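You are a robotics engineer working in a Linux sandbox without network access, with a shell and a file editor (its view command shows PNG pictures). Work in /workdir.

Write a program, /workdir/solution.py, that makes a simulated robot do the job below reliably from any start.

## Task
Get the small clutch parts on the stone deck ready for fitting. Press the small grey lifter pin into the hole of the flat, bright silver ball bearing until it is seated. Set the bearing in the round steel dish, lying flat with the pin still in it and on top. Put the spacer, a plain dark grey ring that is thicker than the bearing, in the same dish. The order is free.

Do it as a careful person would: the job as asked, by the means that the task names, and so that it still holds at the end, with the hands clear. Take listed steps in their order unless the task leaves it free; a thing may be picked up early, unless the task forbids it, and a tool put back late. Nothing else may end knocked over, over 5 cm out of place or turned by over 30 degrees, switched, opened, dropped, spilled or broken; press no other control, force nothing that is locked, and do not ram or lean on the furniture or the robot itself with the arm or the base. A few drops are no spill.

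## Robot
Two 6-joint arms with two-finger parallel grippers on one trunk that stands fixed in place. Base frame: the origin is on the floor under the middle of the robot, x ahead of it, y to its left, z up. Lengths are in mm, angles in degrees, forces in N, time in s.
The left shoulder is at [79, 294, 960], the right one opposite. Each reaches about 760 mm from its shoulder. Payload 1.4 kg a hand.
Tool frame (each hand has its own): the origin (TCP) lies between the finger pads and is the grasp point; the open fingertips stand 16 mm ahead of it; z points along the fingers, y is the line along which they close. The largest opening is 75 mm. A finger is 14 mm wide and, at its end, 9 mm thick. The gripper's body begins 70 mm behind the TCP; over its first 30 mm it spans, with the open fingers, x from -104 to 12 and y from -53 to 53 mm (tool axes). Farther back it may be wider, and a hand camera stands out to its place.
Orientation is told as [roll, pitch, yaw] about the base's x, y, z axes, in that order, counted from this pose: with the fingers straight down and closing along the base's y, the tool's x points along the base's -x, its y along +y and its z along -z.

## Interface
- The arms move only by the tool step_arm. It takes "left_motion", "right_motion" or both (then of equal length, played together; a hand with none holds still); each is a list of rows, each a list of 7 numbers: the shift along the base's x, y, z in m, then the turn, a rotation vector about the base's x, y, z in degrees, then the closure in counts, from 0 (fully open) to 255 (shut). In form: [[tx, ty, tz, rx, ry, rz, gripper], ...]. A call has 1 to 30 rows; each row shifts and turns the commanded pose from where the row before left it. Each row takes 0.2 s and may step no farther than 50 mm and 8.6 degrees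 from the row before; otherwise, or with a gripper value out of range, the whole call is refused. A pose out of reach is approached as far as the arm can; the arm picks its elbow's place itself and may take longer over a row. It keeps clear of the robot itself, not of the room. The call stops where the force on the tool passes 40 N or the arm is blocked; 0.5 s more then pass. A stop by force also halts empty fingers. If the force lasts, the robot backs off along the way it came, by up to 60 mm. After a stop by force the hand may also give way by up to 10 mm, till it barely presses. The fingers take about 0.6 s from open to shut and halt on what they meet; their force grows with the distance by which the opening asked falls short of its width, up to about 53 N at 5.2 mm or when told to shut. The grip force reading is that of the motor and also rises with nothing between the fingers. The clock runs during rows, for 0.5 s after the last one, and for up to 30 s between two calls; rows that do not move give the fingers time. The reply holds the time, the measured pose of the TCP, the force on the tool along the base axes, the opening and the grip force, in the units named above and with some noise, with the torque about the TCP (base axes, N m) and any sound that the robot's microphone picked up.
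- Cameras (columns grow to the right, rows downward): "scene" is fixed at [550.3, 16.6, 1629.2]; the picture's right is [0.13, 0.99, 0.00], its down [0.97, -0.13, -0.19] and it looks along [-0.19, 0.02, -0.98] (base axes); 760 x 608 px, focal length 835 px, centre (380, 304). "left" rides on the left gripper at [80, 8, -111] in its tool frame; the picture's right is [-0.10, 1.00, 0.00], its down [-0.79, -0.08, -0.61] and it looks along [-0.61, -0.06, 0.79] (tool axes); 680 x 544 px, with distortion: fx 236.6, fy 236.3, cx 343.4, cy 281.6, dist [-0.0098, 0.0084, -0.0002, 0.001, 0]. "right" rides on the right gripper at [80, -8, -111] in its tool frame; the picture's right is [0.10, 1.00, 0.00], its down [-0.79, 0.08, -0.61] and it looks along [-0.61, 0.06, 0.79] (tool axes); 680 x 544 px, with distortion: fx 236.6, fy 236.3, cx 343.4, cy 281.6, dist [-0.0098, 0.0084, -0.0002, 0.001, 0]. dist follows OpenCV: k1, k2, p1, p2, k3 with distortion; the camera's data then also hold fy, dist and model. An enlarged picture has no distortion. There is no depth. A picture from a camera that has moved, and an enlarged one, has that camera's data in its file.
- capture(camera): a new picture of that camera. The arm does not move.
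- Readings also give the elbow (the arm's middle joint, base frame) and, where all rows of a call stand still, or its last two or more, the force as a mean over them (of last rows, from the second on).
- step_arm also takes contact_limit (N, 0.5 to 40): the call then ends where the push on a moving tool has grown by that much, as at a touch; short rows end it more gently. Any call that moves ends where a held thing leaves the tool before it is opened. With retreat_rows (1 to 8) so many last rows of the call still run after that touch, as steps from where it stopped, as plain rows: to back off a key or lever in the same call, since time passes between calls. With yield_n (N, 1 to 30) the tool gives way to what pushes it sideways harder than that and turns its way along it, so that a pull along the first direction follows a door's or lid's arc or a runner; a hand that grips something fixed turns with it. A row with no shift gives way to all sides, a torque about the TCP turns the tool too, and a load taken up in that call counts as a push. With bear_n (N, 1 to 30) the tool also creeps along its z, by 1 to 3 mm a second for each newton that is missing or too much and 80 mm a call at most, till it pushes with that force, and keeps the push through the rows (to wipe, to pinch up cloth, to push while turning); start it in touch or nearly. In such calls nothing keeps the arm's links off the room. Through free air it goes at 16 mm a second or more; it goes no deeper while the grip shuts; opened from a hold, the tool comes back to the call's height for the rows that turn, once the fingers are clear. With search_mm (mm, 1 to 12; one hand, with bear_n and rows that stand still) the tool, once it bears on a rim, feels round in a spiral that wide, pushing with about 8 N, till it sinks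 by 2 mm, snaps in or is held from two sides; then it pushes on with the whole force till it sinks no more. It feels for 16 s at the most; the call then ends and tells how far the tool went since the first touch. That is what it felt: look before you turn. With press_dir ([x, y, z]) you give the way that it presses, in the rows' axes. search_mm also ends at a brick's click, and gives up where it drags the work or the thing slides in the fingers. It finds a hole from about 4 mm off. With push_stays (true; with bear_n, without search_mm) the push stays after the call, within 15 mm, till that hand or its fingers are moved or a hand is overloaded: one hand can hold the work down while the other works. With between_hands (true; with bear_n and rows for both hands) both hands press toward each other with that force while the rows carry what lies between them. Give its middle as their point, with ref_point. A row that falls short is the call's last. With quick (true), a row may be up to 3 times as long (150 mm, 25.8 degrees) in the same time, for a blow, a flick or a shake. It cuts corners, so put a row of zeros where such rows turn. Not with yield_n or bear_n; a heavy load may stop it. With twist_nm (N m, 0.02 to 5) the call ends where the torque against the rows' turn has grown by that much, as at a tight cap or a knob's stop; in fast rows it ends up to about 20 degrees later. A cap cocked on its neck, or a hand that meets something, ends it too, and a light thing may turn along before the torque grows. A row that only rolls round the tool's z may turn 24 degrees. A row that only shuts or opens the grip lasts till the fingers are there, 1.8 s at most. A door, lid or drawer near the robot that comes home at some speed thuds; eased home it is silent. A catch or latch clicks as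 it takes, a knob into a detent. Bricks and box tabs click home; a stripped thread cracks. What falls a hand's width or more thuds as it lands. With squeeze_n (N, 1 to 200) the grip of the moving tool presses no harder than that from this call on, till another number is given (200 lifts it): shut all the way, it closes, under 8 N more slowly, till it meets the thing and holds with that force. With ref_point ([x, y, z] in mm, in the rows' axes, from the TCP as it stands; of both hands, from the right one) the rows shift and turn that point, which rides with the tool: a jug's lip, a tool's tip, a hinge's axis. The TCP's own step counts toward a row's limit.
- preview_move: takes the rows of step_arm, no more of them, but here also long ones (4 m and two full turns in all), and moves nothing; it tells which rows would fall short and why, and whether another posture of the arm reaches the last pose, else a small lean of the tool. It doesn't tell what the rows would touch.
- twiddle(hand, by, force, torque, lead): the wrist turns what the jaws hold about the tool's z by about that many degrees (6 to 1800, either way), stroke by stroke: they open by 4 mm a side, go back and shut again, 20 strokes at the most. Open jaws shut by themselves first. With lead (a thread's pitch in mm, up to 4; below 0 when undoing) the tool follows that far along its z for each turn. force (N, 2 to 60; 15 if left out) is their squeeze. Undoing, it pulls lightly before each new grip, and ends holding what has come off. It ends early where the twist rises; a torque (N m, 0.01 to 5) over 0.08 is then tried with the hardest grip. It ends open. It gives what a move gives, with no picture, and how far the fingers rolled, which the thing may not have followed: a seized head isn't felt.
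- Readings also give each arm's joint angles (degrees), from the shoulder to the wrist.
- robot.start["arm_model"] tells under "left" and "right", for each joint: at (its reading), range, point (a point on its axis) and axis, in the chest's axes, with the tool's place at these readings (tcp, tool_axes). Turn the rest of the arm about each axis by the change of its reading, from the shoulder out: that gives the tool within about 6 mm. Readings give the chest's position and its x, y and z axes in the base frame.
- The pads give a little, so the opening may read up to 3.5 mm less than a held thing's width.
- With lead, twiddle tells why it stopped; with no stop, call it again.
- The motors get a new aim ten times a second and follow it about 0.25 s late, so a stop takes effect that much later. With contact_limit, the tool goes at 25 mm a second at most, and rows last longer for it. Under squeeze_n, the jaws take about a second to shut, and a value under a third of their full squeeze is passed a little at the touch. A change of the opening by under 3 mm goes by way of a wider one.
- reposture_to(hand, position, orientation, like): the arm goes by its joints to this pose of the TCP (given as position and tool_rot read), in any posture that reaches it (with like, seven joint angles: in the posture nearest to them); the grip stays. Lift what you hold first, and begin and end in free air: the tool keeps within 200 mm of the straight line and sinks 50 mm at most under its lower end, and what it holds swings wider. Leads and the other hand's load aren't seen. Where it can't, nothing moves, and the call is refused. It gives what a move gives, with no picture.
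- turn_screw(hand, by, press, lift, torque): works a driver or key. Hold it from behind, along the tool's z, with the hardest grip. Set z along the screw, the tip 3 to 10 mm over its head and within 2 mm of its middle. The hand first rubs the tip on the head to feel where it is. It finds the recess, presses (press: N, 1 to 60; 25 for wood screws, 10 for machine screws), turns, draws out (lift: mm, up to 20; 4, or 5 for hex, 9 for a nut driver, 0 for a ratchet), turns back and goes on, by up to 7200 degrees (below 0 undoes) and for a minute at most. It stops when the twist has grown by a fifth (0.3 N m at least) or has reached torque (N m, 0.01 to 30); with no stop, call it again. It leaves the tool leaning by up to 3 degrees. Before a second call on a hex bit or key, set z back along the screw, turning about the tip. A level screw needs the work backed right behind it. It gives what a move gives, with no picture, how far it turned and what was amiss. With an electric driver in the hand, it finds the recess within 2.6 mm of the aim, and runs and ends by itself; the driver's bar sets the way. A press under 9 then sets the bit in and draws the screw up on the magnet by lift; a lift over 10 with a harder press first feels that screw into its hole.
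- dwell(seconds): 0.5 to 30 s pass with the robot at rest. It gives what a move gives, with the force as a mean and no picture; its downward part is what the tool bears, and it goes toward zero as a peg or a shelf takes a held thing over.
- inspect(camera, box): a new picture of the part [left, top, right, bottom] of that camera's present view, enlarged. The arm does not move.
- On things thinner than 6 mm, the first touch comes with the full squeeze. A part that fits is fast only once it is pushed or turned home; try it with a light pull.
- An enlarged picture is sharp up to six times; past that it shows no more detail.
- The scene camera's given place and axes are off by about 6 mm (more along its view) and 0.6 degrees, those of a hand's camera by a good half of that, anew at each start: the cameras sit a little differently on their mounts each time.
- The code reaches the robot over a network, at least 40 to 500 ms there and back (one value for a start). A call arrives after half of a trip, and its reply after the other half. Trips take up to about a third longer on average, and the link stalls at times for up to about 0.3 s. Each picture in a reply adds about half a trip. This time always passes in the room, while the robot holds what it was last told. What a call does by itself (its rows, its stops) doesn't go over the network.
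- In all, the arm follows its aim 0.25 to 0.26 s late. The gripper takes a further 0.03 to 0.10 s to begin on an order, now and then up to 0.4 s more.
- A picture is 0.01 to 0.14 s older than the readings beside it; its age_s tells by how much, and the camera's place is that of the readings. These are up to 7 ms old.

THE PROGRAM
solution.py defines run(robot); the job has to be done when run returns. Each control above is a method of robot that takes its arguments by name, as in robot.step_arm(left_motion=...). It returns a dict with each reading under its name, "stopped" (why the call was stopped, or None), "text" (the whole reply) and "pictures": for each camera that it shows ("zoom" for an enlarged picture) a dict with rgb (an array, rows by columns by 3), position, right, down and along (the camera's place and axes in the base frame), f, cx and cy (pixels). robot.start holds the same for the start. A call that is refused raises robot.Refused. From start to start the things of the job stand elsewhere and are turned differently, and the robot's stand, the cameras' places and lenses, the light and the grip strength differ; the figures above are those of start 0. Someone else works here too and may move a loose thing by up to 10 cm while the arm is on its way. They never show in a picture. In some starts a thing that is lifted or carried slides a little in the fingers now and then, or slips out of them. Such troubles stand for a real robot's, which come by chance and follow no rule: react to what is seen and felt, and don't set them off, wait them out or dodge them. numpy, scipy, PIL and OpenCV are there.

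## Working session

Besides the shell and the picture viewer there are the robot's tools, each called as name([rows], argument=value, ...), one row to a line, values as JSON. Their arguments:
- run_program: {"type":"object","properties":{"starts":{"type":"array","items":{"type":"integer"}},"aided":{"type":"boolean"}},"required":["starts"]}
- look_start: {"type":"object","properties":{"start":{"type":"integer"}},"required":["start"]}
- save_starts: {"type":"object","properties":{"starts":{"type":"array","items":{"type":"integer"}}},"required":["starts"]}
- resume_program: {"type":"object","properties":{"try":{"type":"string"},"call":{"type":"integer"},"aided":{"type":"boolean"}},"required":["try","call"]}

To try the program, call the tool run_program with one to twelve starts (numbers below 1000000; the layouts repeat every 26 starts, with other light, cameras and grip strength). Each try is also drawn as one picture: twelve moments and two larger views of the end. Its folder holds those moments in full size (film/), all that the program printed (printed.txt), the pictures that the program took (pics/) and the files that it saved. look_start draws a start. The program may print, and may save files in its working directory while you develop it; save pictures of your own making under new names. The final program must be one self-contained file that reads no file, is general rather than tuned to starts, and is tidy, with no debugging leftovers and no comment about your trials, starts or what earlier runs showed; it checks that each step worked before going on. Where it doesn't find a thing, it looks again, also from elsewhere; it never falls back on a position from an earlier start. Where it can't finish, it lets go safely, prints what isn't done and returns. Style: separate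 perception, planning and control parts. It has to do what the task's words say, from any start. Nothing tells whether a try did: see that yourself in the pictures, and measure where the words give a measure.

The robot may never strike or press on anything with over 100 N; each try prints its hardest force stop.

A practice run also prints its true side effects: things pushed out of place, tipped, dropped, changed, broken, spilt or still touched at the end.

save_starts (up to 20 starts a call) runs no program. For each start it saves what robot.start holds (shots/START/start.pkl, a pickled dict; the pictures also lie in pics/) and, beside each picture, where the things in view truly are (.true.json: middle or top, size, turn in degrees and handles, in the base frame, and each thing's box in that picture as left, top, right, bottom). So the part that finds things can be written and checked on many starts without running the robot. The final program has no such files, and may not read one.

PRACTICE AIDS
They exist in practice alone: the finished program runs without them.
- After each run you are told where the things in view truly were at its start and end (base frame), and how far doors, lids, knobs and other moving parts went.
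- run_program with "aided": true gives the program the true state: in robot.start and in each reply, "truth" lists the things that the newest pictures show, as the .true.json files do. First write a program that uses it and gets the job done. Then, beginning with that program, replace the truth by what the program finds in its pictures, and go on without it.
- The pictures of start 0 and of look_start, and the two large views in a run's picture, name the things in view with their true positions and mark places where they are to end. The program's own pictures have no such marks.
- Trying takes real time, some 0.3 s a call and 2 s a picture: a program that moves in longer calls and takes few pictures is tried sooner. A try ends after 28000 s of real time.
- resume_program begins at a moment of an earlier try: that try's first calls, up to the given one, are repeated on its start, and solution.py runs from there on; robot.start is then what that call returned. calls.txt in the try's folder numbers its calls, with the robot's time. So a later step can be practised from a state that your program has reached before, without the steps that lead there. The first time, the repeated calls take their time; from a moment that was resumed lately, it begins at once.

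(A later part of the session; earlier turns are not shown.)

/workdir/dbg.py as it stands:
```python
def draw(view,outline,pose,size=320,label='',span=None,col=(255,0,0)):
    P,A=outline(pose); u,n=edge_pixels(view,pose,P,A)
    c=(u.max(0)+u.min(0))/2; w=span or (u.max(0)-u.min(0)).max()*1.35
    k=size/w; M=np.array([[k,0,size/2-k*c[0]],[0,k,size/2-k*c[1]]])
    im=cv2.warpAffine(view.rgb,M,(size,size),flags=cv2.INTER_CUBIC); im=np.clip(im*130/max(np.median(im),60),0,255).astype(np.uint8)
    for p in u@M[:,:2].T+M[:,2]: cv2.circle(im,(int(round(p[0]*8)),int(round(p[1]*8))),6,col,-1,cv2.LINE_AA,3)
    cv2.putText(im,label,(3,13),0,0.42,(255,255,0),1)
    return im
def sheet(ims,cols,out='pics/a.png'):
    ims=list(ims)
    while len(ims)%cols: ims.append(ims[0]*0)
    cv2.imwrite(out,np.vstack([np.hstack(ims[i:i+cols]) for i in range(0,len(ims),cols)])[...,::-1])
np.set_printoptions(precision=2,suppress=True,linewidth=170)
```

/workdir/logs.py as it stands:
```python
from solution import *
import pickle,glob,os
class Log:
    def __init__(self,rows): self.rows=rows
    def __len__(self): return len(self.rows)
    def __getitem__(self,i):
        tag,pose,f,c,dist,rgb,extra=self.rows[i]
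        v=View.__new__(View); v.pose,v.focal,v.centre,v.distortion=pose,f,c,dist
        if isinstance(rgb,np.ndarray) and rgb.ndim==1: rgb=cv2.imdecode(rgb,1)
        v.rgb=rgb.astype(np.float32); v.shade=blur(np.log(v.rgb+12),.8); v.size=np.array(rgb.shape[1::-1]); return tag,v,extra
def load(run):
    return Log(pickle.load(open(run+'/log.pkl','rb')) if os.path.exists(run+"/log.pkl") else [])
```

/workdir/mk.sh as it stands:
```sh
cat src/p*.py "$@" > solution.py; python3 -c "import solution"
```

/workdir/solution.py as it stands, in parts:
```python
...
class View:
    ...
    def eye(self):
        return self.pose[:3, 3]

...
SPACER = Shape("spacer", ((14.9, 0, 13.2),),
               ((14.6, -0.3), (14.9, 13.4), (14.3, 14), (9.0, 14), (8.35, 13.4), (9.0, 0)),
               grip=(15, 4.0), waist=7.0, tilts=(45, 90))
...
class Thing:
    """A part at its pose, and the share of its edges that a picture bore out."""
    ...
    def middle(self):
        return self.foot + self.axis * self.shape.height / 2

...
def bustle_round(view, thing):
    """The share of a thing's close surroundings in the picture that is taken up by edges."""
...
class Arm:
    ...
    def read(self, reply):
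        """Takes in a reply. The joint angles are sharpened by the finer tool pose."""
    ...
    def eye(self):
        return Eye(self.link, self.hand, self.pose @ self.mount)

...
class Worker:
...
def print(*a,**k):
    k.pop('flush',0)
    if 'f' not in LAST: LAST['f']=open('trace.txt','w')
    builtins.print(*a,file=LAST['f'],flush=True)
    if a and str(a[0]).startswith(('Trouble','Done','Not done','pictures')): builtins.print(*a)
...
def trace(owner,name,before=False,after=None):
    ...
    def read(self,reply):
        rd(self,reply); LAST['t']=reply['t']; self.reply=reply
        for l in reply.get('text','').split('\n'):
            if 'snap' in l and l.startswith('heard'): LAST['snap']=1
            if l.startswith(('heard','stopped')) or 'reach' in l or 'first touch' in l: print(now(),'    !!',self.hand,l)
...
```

```bash
cd /workdir; for f in runs/041_*/trace.txt; do echo == $f; grep " rake \| take \|Trouble\|test\|pushed\|!!" $f | cut -c1-190; grep "find_dish" $f | sed -n '1p;$p'; done
```

```text
== runs/041_start0/trace.txt
Trouble-free test target False [770.7 170.4 720. ] via [723.  197.9 720. ]
  44.9 take R(c102 left <spacer [575.6   5.3 720.2] t0 s0.95> [c0 [575.6   5.3 720.2] h-30 l53 r0] [c14 [723.  197.9 720. ] h-24 lNone r0])
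Trouble: the spacer does not come down on its place.
 145.6 take R(c0 left <spacer [499.1 291.3 720.1] t0 s0.79> [c0 [499.1 291.3 720.1] h-1 l22 r0] [c0 [556. 166. 734.] h-15 lNone r0])
Trouble: the spacer is not where it was.
 186.6 take R(c0 left <spacer [586.2 299.4 720.2] t0 s0.80> [c0 [586.2 299.4 720.2] h-0 l22 r0] [c0 [556. 166. 734.] h-15 lNone r0])
  44.9    find_dish  -> <dish [532. 166. 720.] t0 s0.75> 
 250.7    find_dish  -> <dish [532. 166. 720.] t0 s0.75> 
== runs/041_start1/trace.txt
Trouble-free test target True [646.5 219.3 720. ] via [619.  266.9 720. ]
  48.8 take R(c137 left <spacer [635.5 -38.7 719.9] t0 s0.94> [c0 [635.5 -38.7 719.9] h-30 l50 r0] [c61 [619.  266.9 720. ] h-53 lNone r0])
 146.7 rake R(c127 left <spacer [618.7 270.6 719.8] t0 s0.80> [c127 [618.7 270.6 720. ] h-53 l50 r-90] [c0 [646.5 219.3 720. ] h300 lNone r0])
 180.9       pushed 2.5 foot None miss [-2.2  5.3 -1.  -0.3  0.4  0.4] F [-6.8, 0.6, 4.6]
test placed
 194.8 rake R(c81 left <spacer [634.7 232.6 719.9] t0 s0.72> [c81 [634.7 232.6 720. ] h-57 l46 r0] [c0 [634.7 292.6 720. ] h90 lNone r0])
 238.1       pushed 2.5 foot None miss [-2.4 -6.5 -2.4 -0.9  0.6 -0.2] F [-6.4, -3.4, 3.5]
 252.2 take R(c15 left <spacer [627.6 286.2 719.8] t0 s0.76> [c11 [627.6 286.2 719.8] h-16 l26 r0] [c0 [593. 173. 734.] h-13 lNone r0])
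  48.8    find_dish  -> <dish [569. 173. 720.] t0 s0.74> 
 321.2    find_dish  -> <dish [570. 173. 720.] t0 s0.74> 
== runs/041_start10/trace.txt
Trouble-free test target False [737.  -20.5 720. ] via [682.  -20.5 720. ]
  41.5 take R(c95 right <spacer [546.7 -83.7 720. ] t0 s0.79> [c0 [546.7 -83.7 720. ] h24 l53 r0] [c7 [682.  -20.5 720. ] h24 lNone r0])
 108.8 rake R(c85 right <spacer [681.  -21.3 720. ] t0 s0.81> [c85 [681.  -21.3 720. ] h39 l65 r-90] [c0 [737.  -20.5 720. ] h0 lNone r0])
 142.0       pushed 2.5 foot None miss [-1.8  4.2  3.   0.5 -0.5  0.7] F [-7.4, -1.9, 5.5]
test placed
 156.5 rake R(c41 right <spacer [729.8 -20.3 720. ] t0 s0.83> [c41 [729.8 -20.3 720. ] h38 l60 r-90] [c0 [677.8 -50.3 720. ] h210 lNone r0])
 196.6       pushed 2.5 foot None miss [ 2.9  3.   3.1  0.5 -1.1  0.3] F [4.7, 2.3, -1.3]
 211.0 take R(c134 right <spacer [673.6 -48.8 720. ] t0 s0.81> [c9 [673.6 -48.8 720. ] h22 l46 r0] [c65 [510. -20. 720.] h32 lNone r0])
 283.9 take R(c0 left <spacer [506.6 -22.2 720.1] t0 s0.83> [c0 [506.6 -22.2 720.1] h-36 l22 r0] [c0 [592.  134.8 734. ] h-17 lNone r0])
Trouble: the spacer is not where it was.
 308.1 take R(c21 left <spacer [ 528.3 -106.4  720. ] t0 s0.78> [c9 [ 528.3 -106.4  720. ] h-41 l34 r0] [c0 [628. 114. 734.] h-18 lNone r0])
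  41.5    find_dish  -> <dish [604. 114. 720.] t0 s0.60> 
 384.0    find_dish  -> <dish [604. 114. 720.] t0 s0.61> 
== runs/041_start13/trace.txt
Trouble-free test target False [726.2   8.1 720. ] via [678.6  35.6 720. ]
  44.1 take R(c85 left <spacer [605.5 -19.7 719.8] t0 s0.89> [c0 [605.5 -19.7 719.8] h-30 l50 r0] [c9 [678.6  35.6 720. ] h-23 lNone r0])
  92.2     !! left stopped in row 10 (left hand): the held thing left the tool; the commanded pose is now the measured one
Trouble: the left arm was stopped: stopped in row 10 (left hand): the held thing left the tool; the commanded pose is now the measured one.
 103.1 rake R(c69 right <spacer [649.2   8.7 719.8] t0 s0.90> [c69 [649.2   8.7 720. ] h28 l60 r-90] [c0 [726.2   8.1 720. ] h330 lNone r0])
 137.9       pushed 2.5 foot None miss [-3.6  1.4 -1.8  0.3  0.1  0.5] F [-6.9, -2.9, 6.2]
test placed
 153.1 rake R(c34 right <spacer [713.3   3.2 719.8] t0 s0.84> [c34 [713.3   3.2 720. ] h25 l55 r90] [c0 [661.3 -26.8 720. ] h210 lNone r0])
 200.5       pushed 2.5 foot None miss [ 3.8  3.2  4.2  0.5 -0.7 -0.2] F [3.5, 2.0, 1.6]
 215.2 take R(c117 right <spacer [658.2 -22.3 719.8] t0 s0.91> [c8 [658.2 -22.3 719.8] h25 l42 r0] [c65 [530.  10. 720.] h33 lNone r0])
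 292.4 take R(c0 left <spacer [527.3   8.7 719.8] t0 s0.78> [c0 [527.3   8.7 719.8] h-32 l22 r0] [c0 [580. 235. 734.] h-7 lNone r0])
 332.3     !! left stopped in row 13 (left hand): the held thing left the tool; the commanded pose is now the measured one
Trouble: the left arm was stopped: stopped in row 13 (left hand): the held thing left the tool; the commanded pose is now the measured one.
 389.6 take R(c41 left <spacer [549.6   5.6 734.6] t89 s0.57> [c3 [549.6   5.6 734.6] h293 l42 r0] [c39 [540. 110. 720.] h-122 l-24 r0])
 487.2 take R(c6 left <spacer [542.5 111.1 719.9] t0 s0.62> [c6 [542.5 111.1 719.9] h-6 l22 r0] [c0 [580. 234. 734.] h-7 lNone r0])
  44.1    find_dish  -> <dish [556. 235. 720.] t0 s0.66> 
 553.1    find_dish  -> <dish [556. 235. 720.] t0 s0.66> 
== runs/041_start17/trace.txt
Trouble-free test target True [636.4 220.7 720. ] via [663.9 268.3 720. ]
  40.1 take R(c85 left <spacer [656.5  -3.2 719.8] t0 s0.87> [c18 [656.5  -3.2 719.8] h-27 l46 r0] [c8 [663.9 268.3 720. ] h-18 lNone r0])
 101.4 rake R(c113 left <spacer [662.3 269.1 720. ] t0 s0.56> [c113 [662.3 269.1 720. ] h-33 l42 r-90] [c0 [636.4 220.7 720. ] h240 lNone r0])
 131.6       pushed 2.5 foot None miss [ 9.2  4.6  4.9 -0.  -2.1  0.3] F [5.0, 2.5, 0.7]
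test placed
 143.5 rake R(c46 left <spacer [645.  228.  719.9] t0 s0.82> [c40 [645. 228. 720.] h-37 l42 r-90] [c6 [615. 280. 720.] h120 lNone r0])
 173.9       pushed 2.5 foot None miss [ 6.3 -3.3  4.6 -0.5 -1.6 -0.2] F [6.0, -0.3, 2.1]
 185.5 take R(c16 left <spacer [618.4 274.9 719.8] t0 s0.89> [c12 [618.4 274.9 719.8] h-33 l26 r0] [c0 [595. 162. 734.] h-14 lNone r0])
  40.1    find_dish  -> <dish [571. 162. 720.] t0 s0.68> 
 247.7    find_dish  -> <dish [571. 162. 720.] t0 s0.69> 
== runs/041_start3/trace.txt
Trouble-free test target False [758.7 -88.9 720. ] via [711.  -61.4 720. ]
  45.4 take R(c112 right <spacer [546.2 -10.1 720.1] t0 s0.70> [c0 [546.2 -10.1 720.1] h31 l53 r0] [c24 [711.  -61.4 720. ] h20 lNone r0])
 110.5 rake R(c72 right <spacer [712.7 -64.1 720. ] t0 s0.77> [c72 [712.7 -64.  720. ] h20 l60 r-90] [c0 [758.7 -88.9 720. ] h330 lNone r0])
 144.0       pushed 2.5 foot None miss [-1.8  6.9 -0.6  0.2  0.2  0.9] F [-3.8, 0.0, 5.5]
test placed
 159.1 rake R(c38 right <spacer [746.2 -85.1 720. ] t0 s0.74> [c38 [746.2 -85.1 720. ] h2 l55 r90] [c0 [686.2 -85.1 720. ] h180 lNone r0])
 205.5       pushed 2.5 foot None miss [ 6.2 -2.2  4.1  0.2 -1.6 -1.1] F [5.9, 0.2, 0.1]
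 221.4 take R(c126 right <spacer [686.7 -90.1 720.1] t0 s0.80> [c0 [686.7 -90.1 720.1] h19 l46 r0] [c66 [510. -20. 720.] h32 lNone r0])
 293.1 take R(c0 left <spacer [507.9 -21.9 720.1] t0 s0.69> [c0 [507.9 -21.9 720.1] h-36 l22 r0] [c0 [609. 221. 734.] h-8 lNone r0])
Trouble: the spacer is not where it was.
 319.6 take R(c12 left <spacer [520.2 -87.4 720.1] t0 s0.75> [c0 [520.2 -87.4 720.1] h-40 l34 r0] [c0 [609. 221. 734.] h-8 lNone r0])
  45.4    find_dish  -> <dish [585. 221. 720.] t0 s0.73> 
 396.5    find_dish  -> <dish [585. 221. 720.] t0 s0.73> 
== runs/041_start6/trace.txt
Trouble-free test target False [729.1 -24.9 720. ] via [674.1 -24.9 720. ]
  40.1 take R(c84 right <spacer [664.1  16.1 720.1] t0 s0.81> [c4 [664.1  16.1 720.1] h28 l50 r0] [c4 [674.1 -24.9 720. ] h24 lNone r0])
  98.8 rake R(c76 right <spacer [672.2 -26.7 720.1] t0 s0.82> [c76 [672.2 -26.7 720. ] h39 l55 r-90] [c0 [729.1 -24.9 720. ] h0 lNone r0])
 130.7       pushed 2.5 foot None miss [-2.2  3.5 -0.4  0.3 -0.   0.5] F [-6.2, -2.4, 5.5]
test placed
 144.4 rake R(c33 right <spacer [719.5 -26.5 720.1] t0 s0.85> [c33 [719.5 -26.5 720. ] h8 l50 r90] [c0 [659.5 -26.5 720. ] h180 lNone r0])
 184.0       pushed 2.5 foot None miss [ 5.3 -2.   2.1  0.1 -0.9 -0.6] F [5.7, 2.0, -0.2]
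 198.2 take R(c114 right <spacer [657.6 -31.4 720.1] t0 s0.81> [c6 [657.6 -31.4 720.1] h24 l42 r0] [c65 [520.  40. 720.] h36 lNone r0])
 262.9 take R(c0 left <spacer [517.6  37.6 720.1] t0 s0.73> [c0 [517.6  37.6 720.1] h-30 l22 r0] [c0 [592. 270. 734.] h-3 lNone r0])
  40.1    find_dish  -> <dish [592. 246. 720.] t0 s0.66> 
 324.6    find_dish  -> <dish [592. 246. 720.] t0 s0.65> 
== runs/041_start8/trace.txt
Trouble-free test target True [642.8  51.9 720. ] via [670.3  99.5 720. ]
  42.8 take R(c166 left <spacer [652.9  19.8 719.8] t0 s0.81> [c73 [652.9  19.8 719.8] h-25 l42 r0] [c49 [670.3  99.5 720. ] h-3 lNone r0])
Trouble: the fingers did not close on the spacer as they should.
  89.6 rake R(c71 right <spacer [685.2 -40.2 719.8] t0 s0.86> [c71 [685.2 -40.2 720. ] h38 l55 r90] [c0 [642.8  51.9 720. ] h240 lNone r0])
 124.9       pushed 2.5 foot None miss [ 9.4 -8.7  4.6  0.2 -1.6 -1.4] F [0.8, -2.5, 4.3]
test placed
 139.7 take R(c126 left <spacer [644.7  41.1 719.9] t0 s0.81> [c98 [644.7  41.1 719.9] h-24 l38 r0] [c0 [569.  88. 734.] h-23 lNone r0])
 174.9     !! left stopped in row 12 (left hand): the held thing left the tool; the commanded pose is now the measured one
Trouble: the left arm was stopped: stopped in row 12 (left hand): the held thing left the tool; the commanded pose is now the measured one.
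 350.1 take R(c24 right <pin [ 592.8 -186.7  720. ] t0 s0.92> [c0 [ 592.8 -186.7  720. ] h12 l34 r0] [c0 [580.7 -23.9 721. ] h28 lNone r0])
 432.1       pushed 4 foot [577.4 -27.6 722.4] miss [-4.4 -2.1 -3.3 -0.5  0.7  0. ] F [-6.6, -3.6, 3.9]
 434.9     !! right heard: snap
 434.9       pushed 8 foot [575.6 -27.2 718.2] miss [-1.8  0.4 -1.2 -0.1 -0.   0.1] F [-1.4, -0.8, 7.8]
Trouble: the spacer is not to be found.
Trouble: the spacer is not to be found.
Trouble: the spacer is not to be found.
Trouble: the spacer is not to be found.
Trouble: the spacer is not to be found.
  42.8    find_dish  -> <dish [545.  88. 720.] t0 s0.68> 
1238.2    find_dish  -> <dish [545.  88. 720.] t0 s0.69> 
```

```bash
cd /workdir; grep -n "recognise\|survey\|find_dish" runs/041_start8/trace.txt | awk '$2>175 && $2<350' | cut -c1-150 | awk '/survey/ || /\[ *6[2-6][0-9]\.[0-9]* +[5-9][0-9]\./' | head -40; cat t_log.py; ls runs/041_start8/film
```

```text
65: 176.6 survey 
68: 183.6    recognise [641.5  60.7 720. ] False -> <spacer [641.7  62.1 720. ] t0 s0.19> #22
78: 183.6    recognise [641.5  60.7 720. ] True -> <spacer [632.4  60.2 734.8] t90 s0.36> #32
83: 206.4    recognise [638.3  52.2 720. ] False -> <pin [631.1  57.1 720. ] t0 s0.19> #35
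92: 206.4    recognise [638.3  52.2 720. ] True -> <spacer [630.9  59.4 734.7] t90 s0.45> #44
from logs import *
import sys
exec(open('dbg.py').read())
SH={s.name:s for s in PARTS}
ims=[]
for spec in sys.argv[1:]:
    run,idx=spec.split(':'); L=load(glob.glob('runs/%s_start%s'%tuple(run.split('.')))[0])
    for i in map(int,idx.split(',')):
        tag,v,e=L[i]; lab=f'{run} #{i} {tag}'
        if tag=='see': s=SH[e[0]]; pose=e[3][0] if e[3] else e[1]; lab+=' %.2f'%e[3][1] if e[3] else ' None'
        elif tag=='held': s=SH[e[0]]; pose=e[1]; lab+=' %.2f'%e[2]
        elif tag=='recognise': s=SH[e[1][0]]; pose=e[1][1]; lab+=' %.2f'%e[1][2]
        else:
            im=cv2.resize(v.rgb.astype(np.uint8),(340,340)); cv2.putText(im,lab,(3,13),0,0.42,(255,255,0),1); ims.append(im); continue
        ims.append(draw(v,lambda p:s.outline(apply(inverse(p),v.eye)),pose,340,lab,span=62*v.scale_at(pose[:3,3])))
sheet(ims,min(len(ims),5))
00_0s.png
01_43s.png
02_97s.png
03_148s.png
04_234s.png
05_379s.png
06_585s.png
07_698s.png
08_859s.png
09_1016s.png
10_1236s.png
11_1426s.png
```

View /workdir/runs/041_start8/film.png

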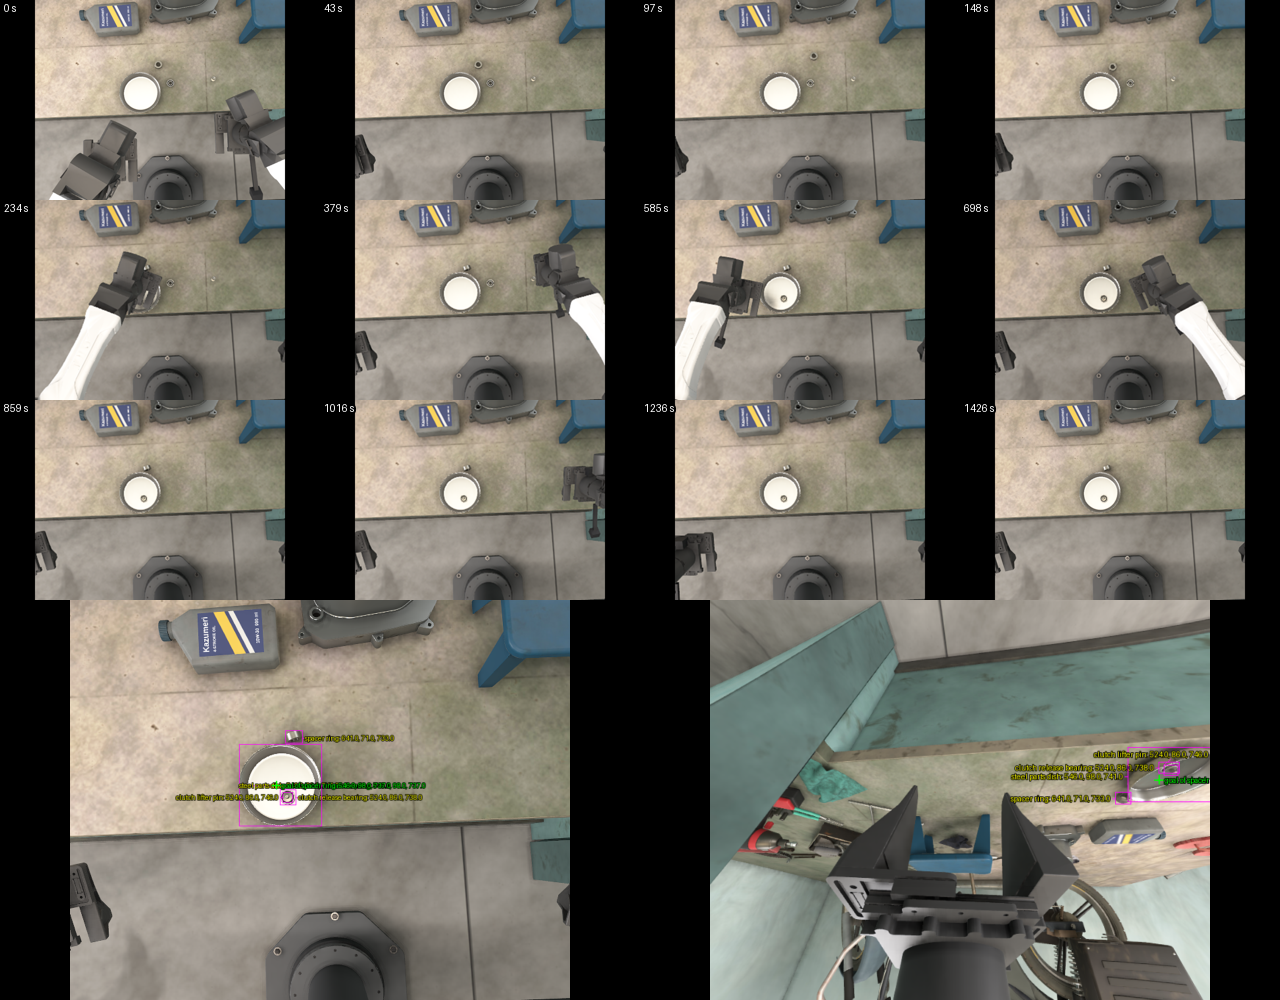

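```bash
cd /workdir; sh mk.sh; export OMP_NUM_THREADS=1; grep "True ->" runs/041_start8/trace.txt | grep "\[6[34]" | cut -c1-130 | head -30;  grep "True ->" runs/041_start13/trace.txt | head -3; python3 t_log.py 041.8:32,44; sed -n 100,285p src/p2_shapes.py
```

```text
 183.6    recognise [641.5  60.7 720. ] True -> <spacer [632.4  60.2 734.8] t90 s0.36> #32
 206.4    recognise [638.3  52.2 720. ] True -> <spacer [630.9  59.4 734.7] t90 s0.45> #44
 235.6    recognise [657.3 332.3 720. ] True -> <spacer [642.3 331.6 730.4] t47 s0.07> #60
 235.6    recognise [625.  -72.6 720. ] True -> <spacer [634.2 -70.3 734.9] t92 s0.10> #62
 235.6    recognise [628.8  29.4 720. ] True -> <spacer [636.9  30.6 730.3] t44 s0.14> #67
 350.1    recognise [657.6 331.1 720. ] True -> <spacer [642.9 341.4 730.3] t44 s0.02> #129
 469.6    recognise [641.5  60.7 720. ] True -> <spacer [646.1  63.1 734.9] t90 s0.38> #153
 494.4    recognise [638.4  51.3 720. ] True -> <spacer [630.7  59.4 734.8] t90 s0.49> #174
 524.7    recognise [657.5 331.7 720. ] True -> <spacer [640.9 330.8 730.3] t44 s0.08> #187
 661.8    recognise [641.5  60.7 720. ] True -> <spacer [646.1  63.1 734.9] t90 s0.37> #276
 688.7    recognise [637.2  50.1 720. ] True -> <spacer [631.1  60.  734.7] t90 s0.41> #296
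 720.5    recognise [657.5 331.8 720. ] True -> <spacer [641.5 331.6 730.4] t45 s0.08> #310
 720.5    recognise [625.1 -64.7 720. ] True -> <spacer [631.2 -63.9 734.9] t89 s0.14> #312
 859.1    recognise [641.5  60.7 720. ] True -> <spacer [632.5  60.1 734.8] t89 s0.41> #399
 884.1    recognise [638.3  51.2 720. ] True -> <spacer [631.   59.6 734.6] t90 s0.43> #419
 913.2    recognise [623.1 -65.8 720. ] True -> <spacer [630.7 -56.8 734.8] t90 s0.12> #434
1050.2    recognise [641.5  60.7 720. ] True -> <spacer [632.5  60.1 734.8] t90 s0.36> #519
1075.3    recognise [638.3  50.2 720. ] True -> <spacer [630.7  59.8 734.8] t90 s0.41> #539
1104.8    recognise [657.5 332.  720. ] True -> <spacer [641.6 331.5 730.3] t46 s0.07> #553
1104.8    recognise [625.1 -68.7 720. ] True -> <spacer [633.8 -65.7 735. ] t93 s0.11> #555
1238.2    recognise [641.5  60.7 720. ] True -> <spacer [632.5  60.1 734.8] t90 s0.39> #641
1262.8    recognise [637.2  50.1 720. ] True -> <spacer [630.4  59.7 734.7] t91 s0.33> #661
1291.8    recognise [624.1 -67.8 720. ] True -> <spacer [630.3 -66.2 734.9] t90 s0.15> #676
 340.0    recognise [545.2   8.4 720. ] True -> <spacer [555.6   5.6 734.9] t89 s0.44> #46
 340.0    recognise [673.3 442.4 720. ] True -> <spacer [676.1 444.  734.9] t88 s0.12> #47
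 359.7    recognise [542.3   3.7 720. ] True -> <spacer [549.9   2.7 734.8] t91 s0.28> #57
        return self.pose[:3, 2]

    @property
    def tilt(self):
        return angle_between(self.axis, UP)

    @property
    def stands(self):
        return self.tilt < 15

    @property
    def foot(self):
        return self.pose[:3, 3]

    @property
    def middle(self):
        return self.foot + self.axis * self.shape.height / 2

    @property
    def bottom(self):
        return self.foot[2] + self.shape.span_at(self.tilt)[0]

    @property
    def top(self):
        return self.foot[2] + self.shape.span_at(self.tilt)[1]

    def moved_by(self, pose):
        return Thing(self.shape, pose @ self.pose, self.share)


def resting(shape, point, tilt=0, heading=0):
    """A thing whose middle is over a point of the surface on which it rests."""
    axes = turn([0, 0, heading]) @ turn([0, tilt, 0])
    foot = point - axes[:, 2] * [1, 1, 0] * shape.height / 2
    return Thing(shape, frame(foot - (shape.span_at(tilt)[0] if tilt else 0) * UP, axes))


def edge_pixels(view, pose, points, along):
    """Where edge points of a thing at that pose fall in the picture, and the edges' normals."""
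    pixels = view.pixels(apply(pose, points))
    ahead = unit(view.pixels(apply(pose, points + 0.05 * along)) - pixels + 1e-9)
    return pixels, np.c_[-ahead[:, 1], ahead[:, 0]]


def nearest_edges(shade, pixels, normals, reach):
    """For each pixel: how far along its normal a clear edge lies, and that edge's contrast."""
    steps = np.arange(-reach - 1.5, reach + 1.6, 0.5)
    line = pixels[:, None] + steps[:, None] * normals[:, None]
    sideways = normals[:, None, ::-1] * [1, -1]
    profile = sum(sample(shade, line + k * sideways) for k in (-1.5, 0, 1.5)) / 3
    slope = np.linalg.norm(profile[:, 2:] - profile[:, :-2], axis=2)
    middle, steps = slope[:, 1:-1], steps[2:-2]
    peaks = middle * (middle >= slope[:, :-2]) * (middle > slope[:, 2:])
    best = (np.minimum(peaks, 0.12) * np.exp(-(steps / reach) ** 2 * 1.5)).argmax(axis=1)
    rows = np.arange(len(pixels))
    fine = peak_offset(slope[rows, best], slope[rows, best + 1], slope[rows, best + 2])
    return steps[best] + 0.5 * fine, peaks[rows, best]


def fit_edges(view, outline, pose, slack):
    """Moves a thing until its edges lie on those of the picture.

    outline(pose) gives the edges in the thing's frame. slack tells how far the pose may be
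    off: along x, y, z in mm and about them in degrees. Returns the pose and the share of
    the edges that the picture bears out.
    """
    first = pose
    scale = view.scale_at(pose[:3, 3])
    for reach in np.maximum(np.array([1.2, 0.8, 0.5, 0.35, 0.35]) * scale, 1.5):
        points, along = outline(pose)
        pixels, normals = edge_pixels(view, pose, points, along)
        inside = view.shows(pixels)
        if inside.sum() < 20:
            return first, 0.0
        points, pixels, normals = points[inside], pixels[inside], normals[inside]
        offsets, contrast = nearest_edges(view.shade, pixels, normals, reach)
        trust = np.clip((contrast - 0.015) / 0.04, 0, 1)
        slopes = np.column_stack([
            ((view.pixels(apply(nudged(pose, 0.01 * e), points)) - pixels) * normals).sum(axis=1)
            for e in np.eye(6)]) / 0.01
        prior = 1 / np.asarray(slack, float) ** 2
        step = np.zeros(6)
        for _ in range(5):
            misses = offsets - slopes @ step
            weights = trust / (1 + (misses / (0.4 * reach)) ** 2) ** 2 / 8
            step = np.linalg.solve(slopes.T @ (slopes * weights[:, None]) + np.diag(prior),
                                   slopes.T @ (weights * offsets) + prior * difference(first, pose))
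        pose = nudged(pose, step)
    near = np.abs(offsets - slopes @ step) < max(0.3 * scale, 0.8)
    return pose, share_of(trust * near, pixels / scale, normals) * inside.mean()


def share_of(borne_out, spots, normals):
    """The share of an outline that is borne out. Edges of one direction alone count little."""
    lengths = 1 / np.exp(-cdist(spots, spots, "sqeuclidean")).sum(axis=1)
    whole, part = (normals.T @ (normals * weights[:, None])
                   for weights in (lengths, lengths * borne_out))
    weakest = eigh(part, whole + 1e-6 * np.eye(2), eigvals_only=True)[0]
    return float(min(np.average(borne_out, weights=lengths), weakest + 0.25))


def edge_field(shade):
    """A picture's edges as vectors at twice their angle, no longer than one."""
    dx, dy = (cv2.Scharr(shade, cv2.CV_32F, *order) / 32 for order in ((1, 0), (0, 1)))
    field = np.dstack([(dx * dx - dy * dy).sum(axis=2), (2 * dx * dy).sum(axis=2)])
    return field / (np.linalg.norm(field, axis=2, keepdims=True) + 0.06 ** 2)


def likeness(field, spots, normals):
    """For each cell, how well edges at these spots from it agree with the edge field."""
    spots = np.round(spots).astype(int)
    half = np.abs(spots).max() + 1
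    stamp = np.zeros((2 * half + 1, 2 * half + 1, 2), np.float32)
    doubled = np.c_[normals[:, 0] ** 2 - normals[:, 1] ** 2, 2 * normals[:, 0] * normals[:, 1]]
    np.add.at(stamp, (spots[:, 1] + half, spots[:, 0] + half), doubled / len(spots))
    return sum(cv2.filter2D(field[..., k], -1, stamp[..., k], borderType=cv2.BORDER_CONSTANT)
               for k in (0, 1))


class Finder:
    """Looks for outlines, up to size mm in radius, within so many mm of a point."""

    def __init__(self, view, point, within, size=20):
        self.view, self.scale = view, view.scale_at(point)
        self.shrink = min(1.0, 2 / self.scale)
        half = int((within + size) * self.scale * self.shrink)
        steps = np.arange(-half, half + 1) / self.shrink
        offsets = np.dstack(np.meshgrid(steps, steps))
        self.cells = view.pixels(point) + offsets
        self.beyond = np.linalg.norm(offsets, axis=2) > within * self.scale
        shade = sample(blur(view.shade, 0.3 / self.shrink), self.cells)
        self.field = edge_field(shade) * view.shows(self.cells)[..., None]

    def search(self, outline, pose, middle, level_only):
        """Shifts the pose, level or across the view, to the best match: (score, pose)."""
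        pixels, normals = edge_pixels(self.view, pose, *outline(pose))
        origin = self.view.pixels(middle)
        score = likeness(self.field, (pixels - origin) * self.shrink, normals)
        score[self.beyond] = -1
        best = np.unravel_index(score.argmax(), score.shape)
        if level_only:
            shift = self.view.point_at(self.cells[best], middle[2]) - middle
        else:
            shift = self.view.pose[:3, :2] @ (self.cells[best] - origin) / self.scale
        return float(score[best]), frame(shift) @ pose

    def best_of(self, guesses, slack, level_only=True, fitted=3):
        """The one of the guessed things that the picture bears out best, fitted to it."""
        def outline(shape):
            return lambda pose: shape.outline(apply(inverse(pose), self.view.eye))

        matches = [(*self.search(outline(guess.shape), guess.pose, guess.middle, level_only),
                    guess.shape) for guess in guesses]
        matches.sort(key=lambda match: -match[0])
        return max((Thing(shape, *fit_edges(self.view, outline(shape), pose, slack))
                    for _, pose, shape in matches[:fitted]), key=lambda thing: thing.share)


STANDING_SLACK = (5, 5, 0.7, 0.3, 0.3, 0.01)
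GRAZING_SLACK = (3, 3, 2, 0.3, 0.3, 0.01)
LYING_SLACK = (5, 5, 1.2, 8, 8, 8)
HELD_SLACK = (1.5, 0.7, 1.5, 1, 4, 1)
FINGER_SLACK = (15, 15, 15, 0.35, 0.35, 0.35)

FINGER_EDGE = np.array([[6.0, 1.2, 15.3], [6.0, 2.44, 15.2], [5.8, 3.0, 14.6],
                        [5.9, 7.6, -11.6], [6.2, 14.8, -29.5]])


def fingers_in(view, gap):
    """Where the open fingers show in a view posed in the tool's frame: (pose, share)."""
    points, along = [], []
    for side in (-1, 1):
        corners = (FINGER_EDGE + [0, gap / 2, 0]) * [1, side, 1]
        for a, b, count in zip(corners, corners[1:], (4, 3, 25, 20)):
            points += [a + (b - a) * (i + 0.5) / count for i in range(count)]
            along += [unit(b - a)] * count

    def outline(_):
        return np.array(points), np.array(along)

    finder, fits = Finder(view, np.zeros(3), 11, gap / 2 + 35), []
    for depth in (0, -5, 5, -10, 10):
        _, pose = finder.search(outline, frame(depth * view.pose[:3, 2]), np.zeros(3), False)
        pose, _ = fit_edges(view, outline, pose, FINGER_SLACK)
        fits.append(fit_edges(view, outline, pose, FINGER_SLACK))
    return max(fits, key=lambda fit: fit[1])
```

View /workdir/pics/a.png

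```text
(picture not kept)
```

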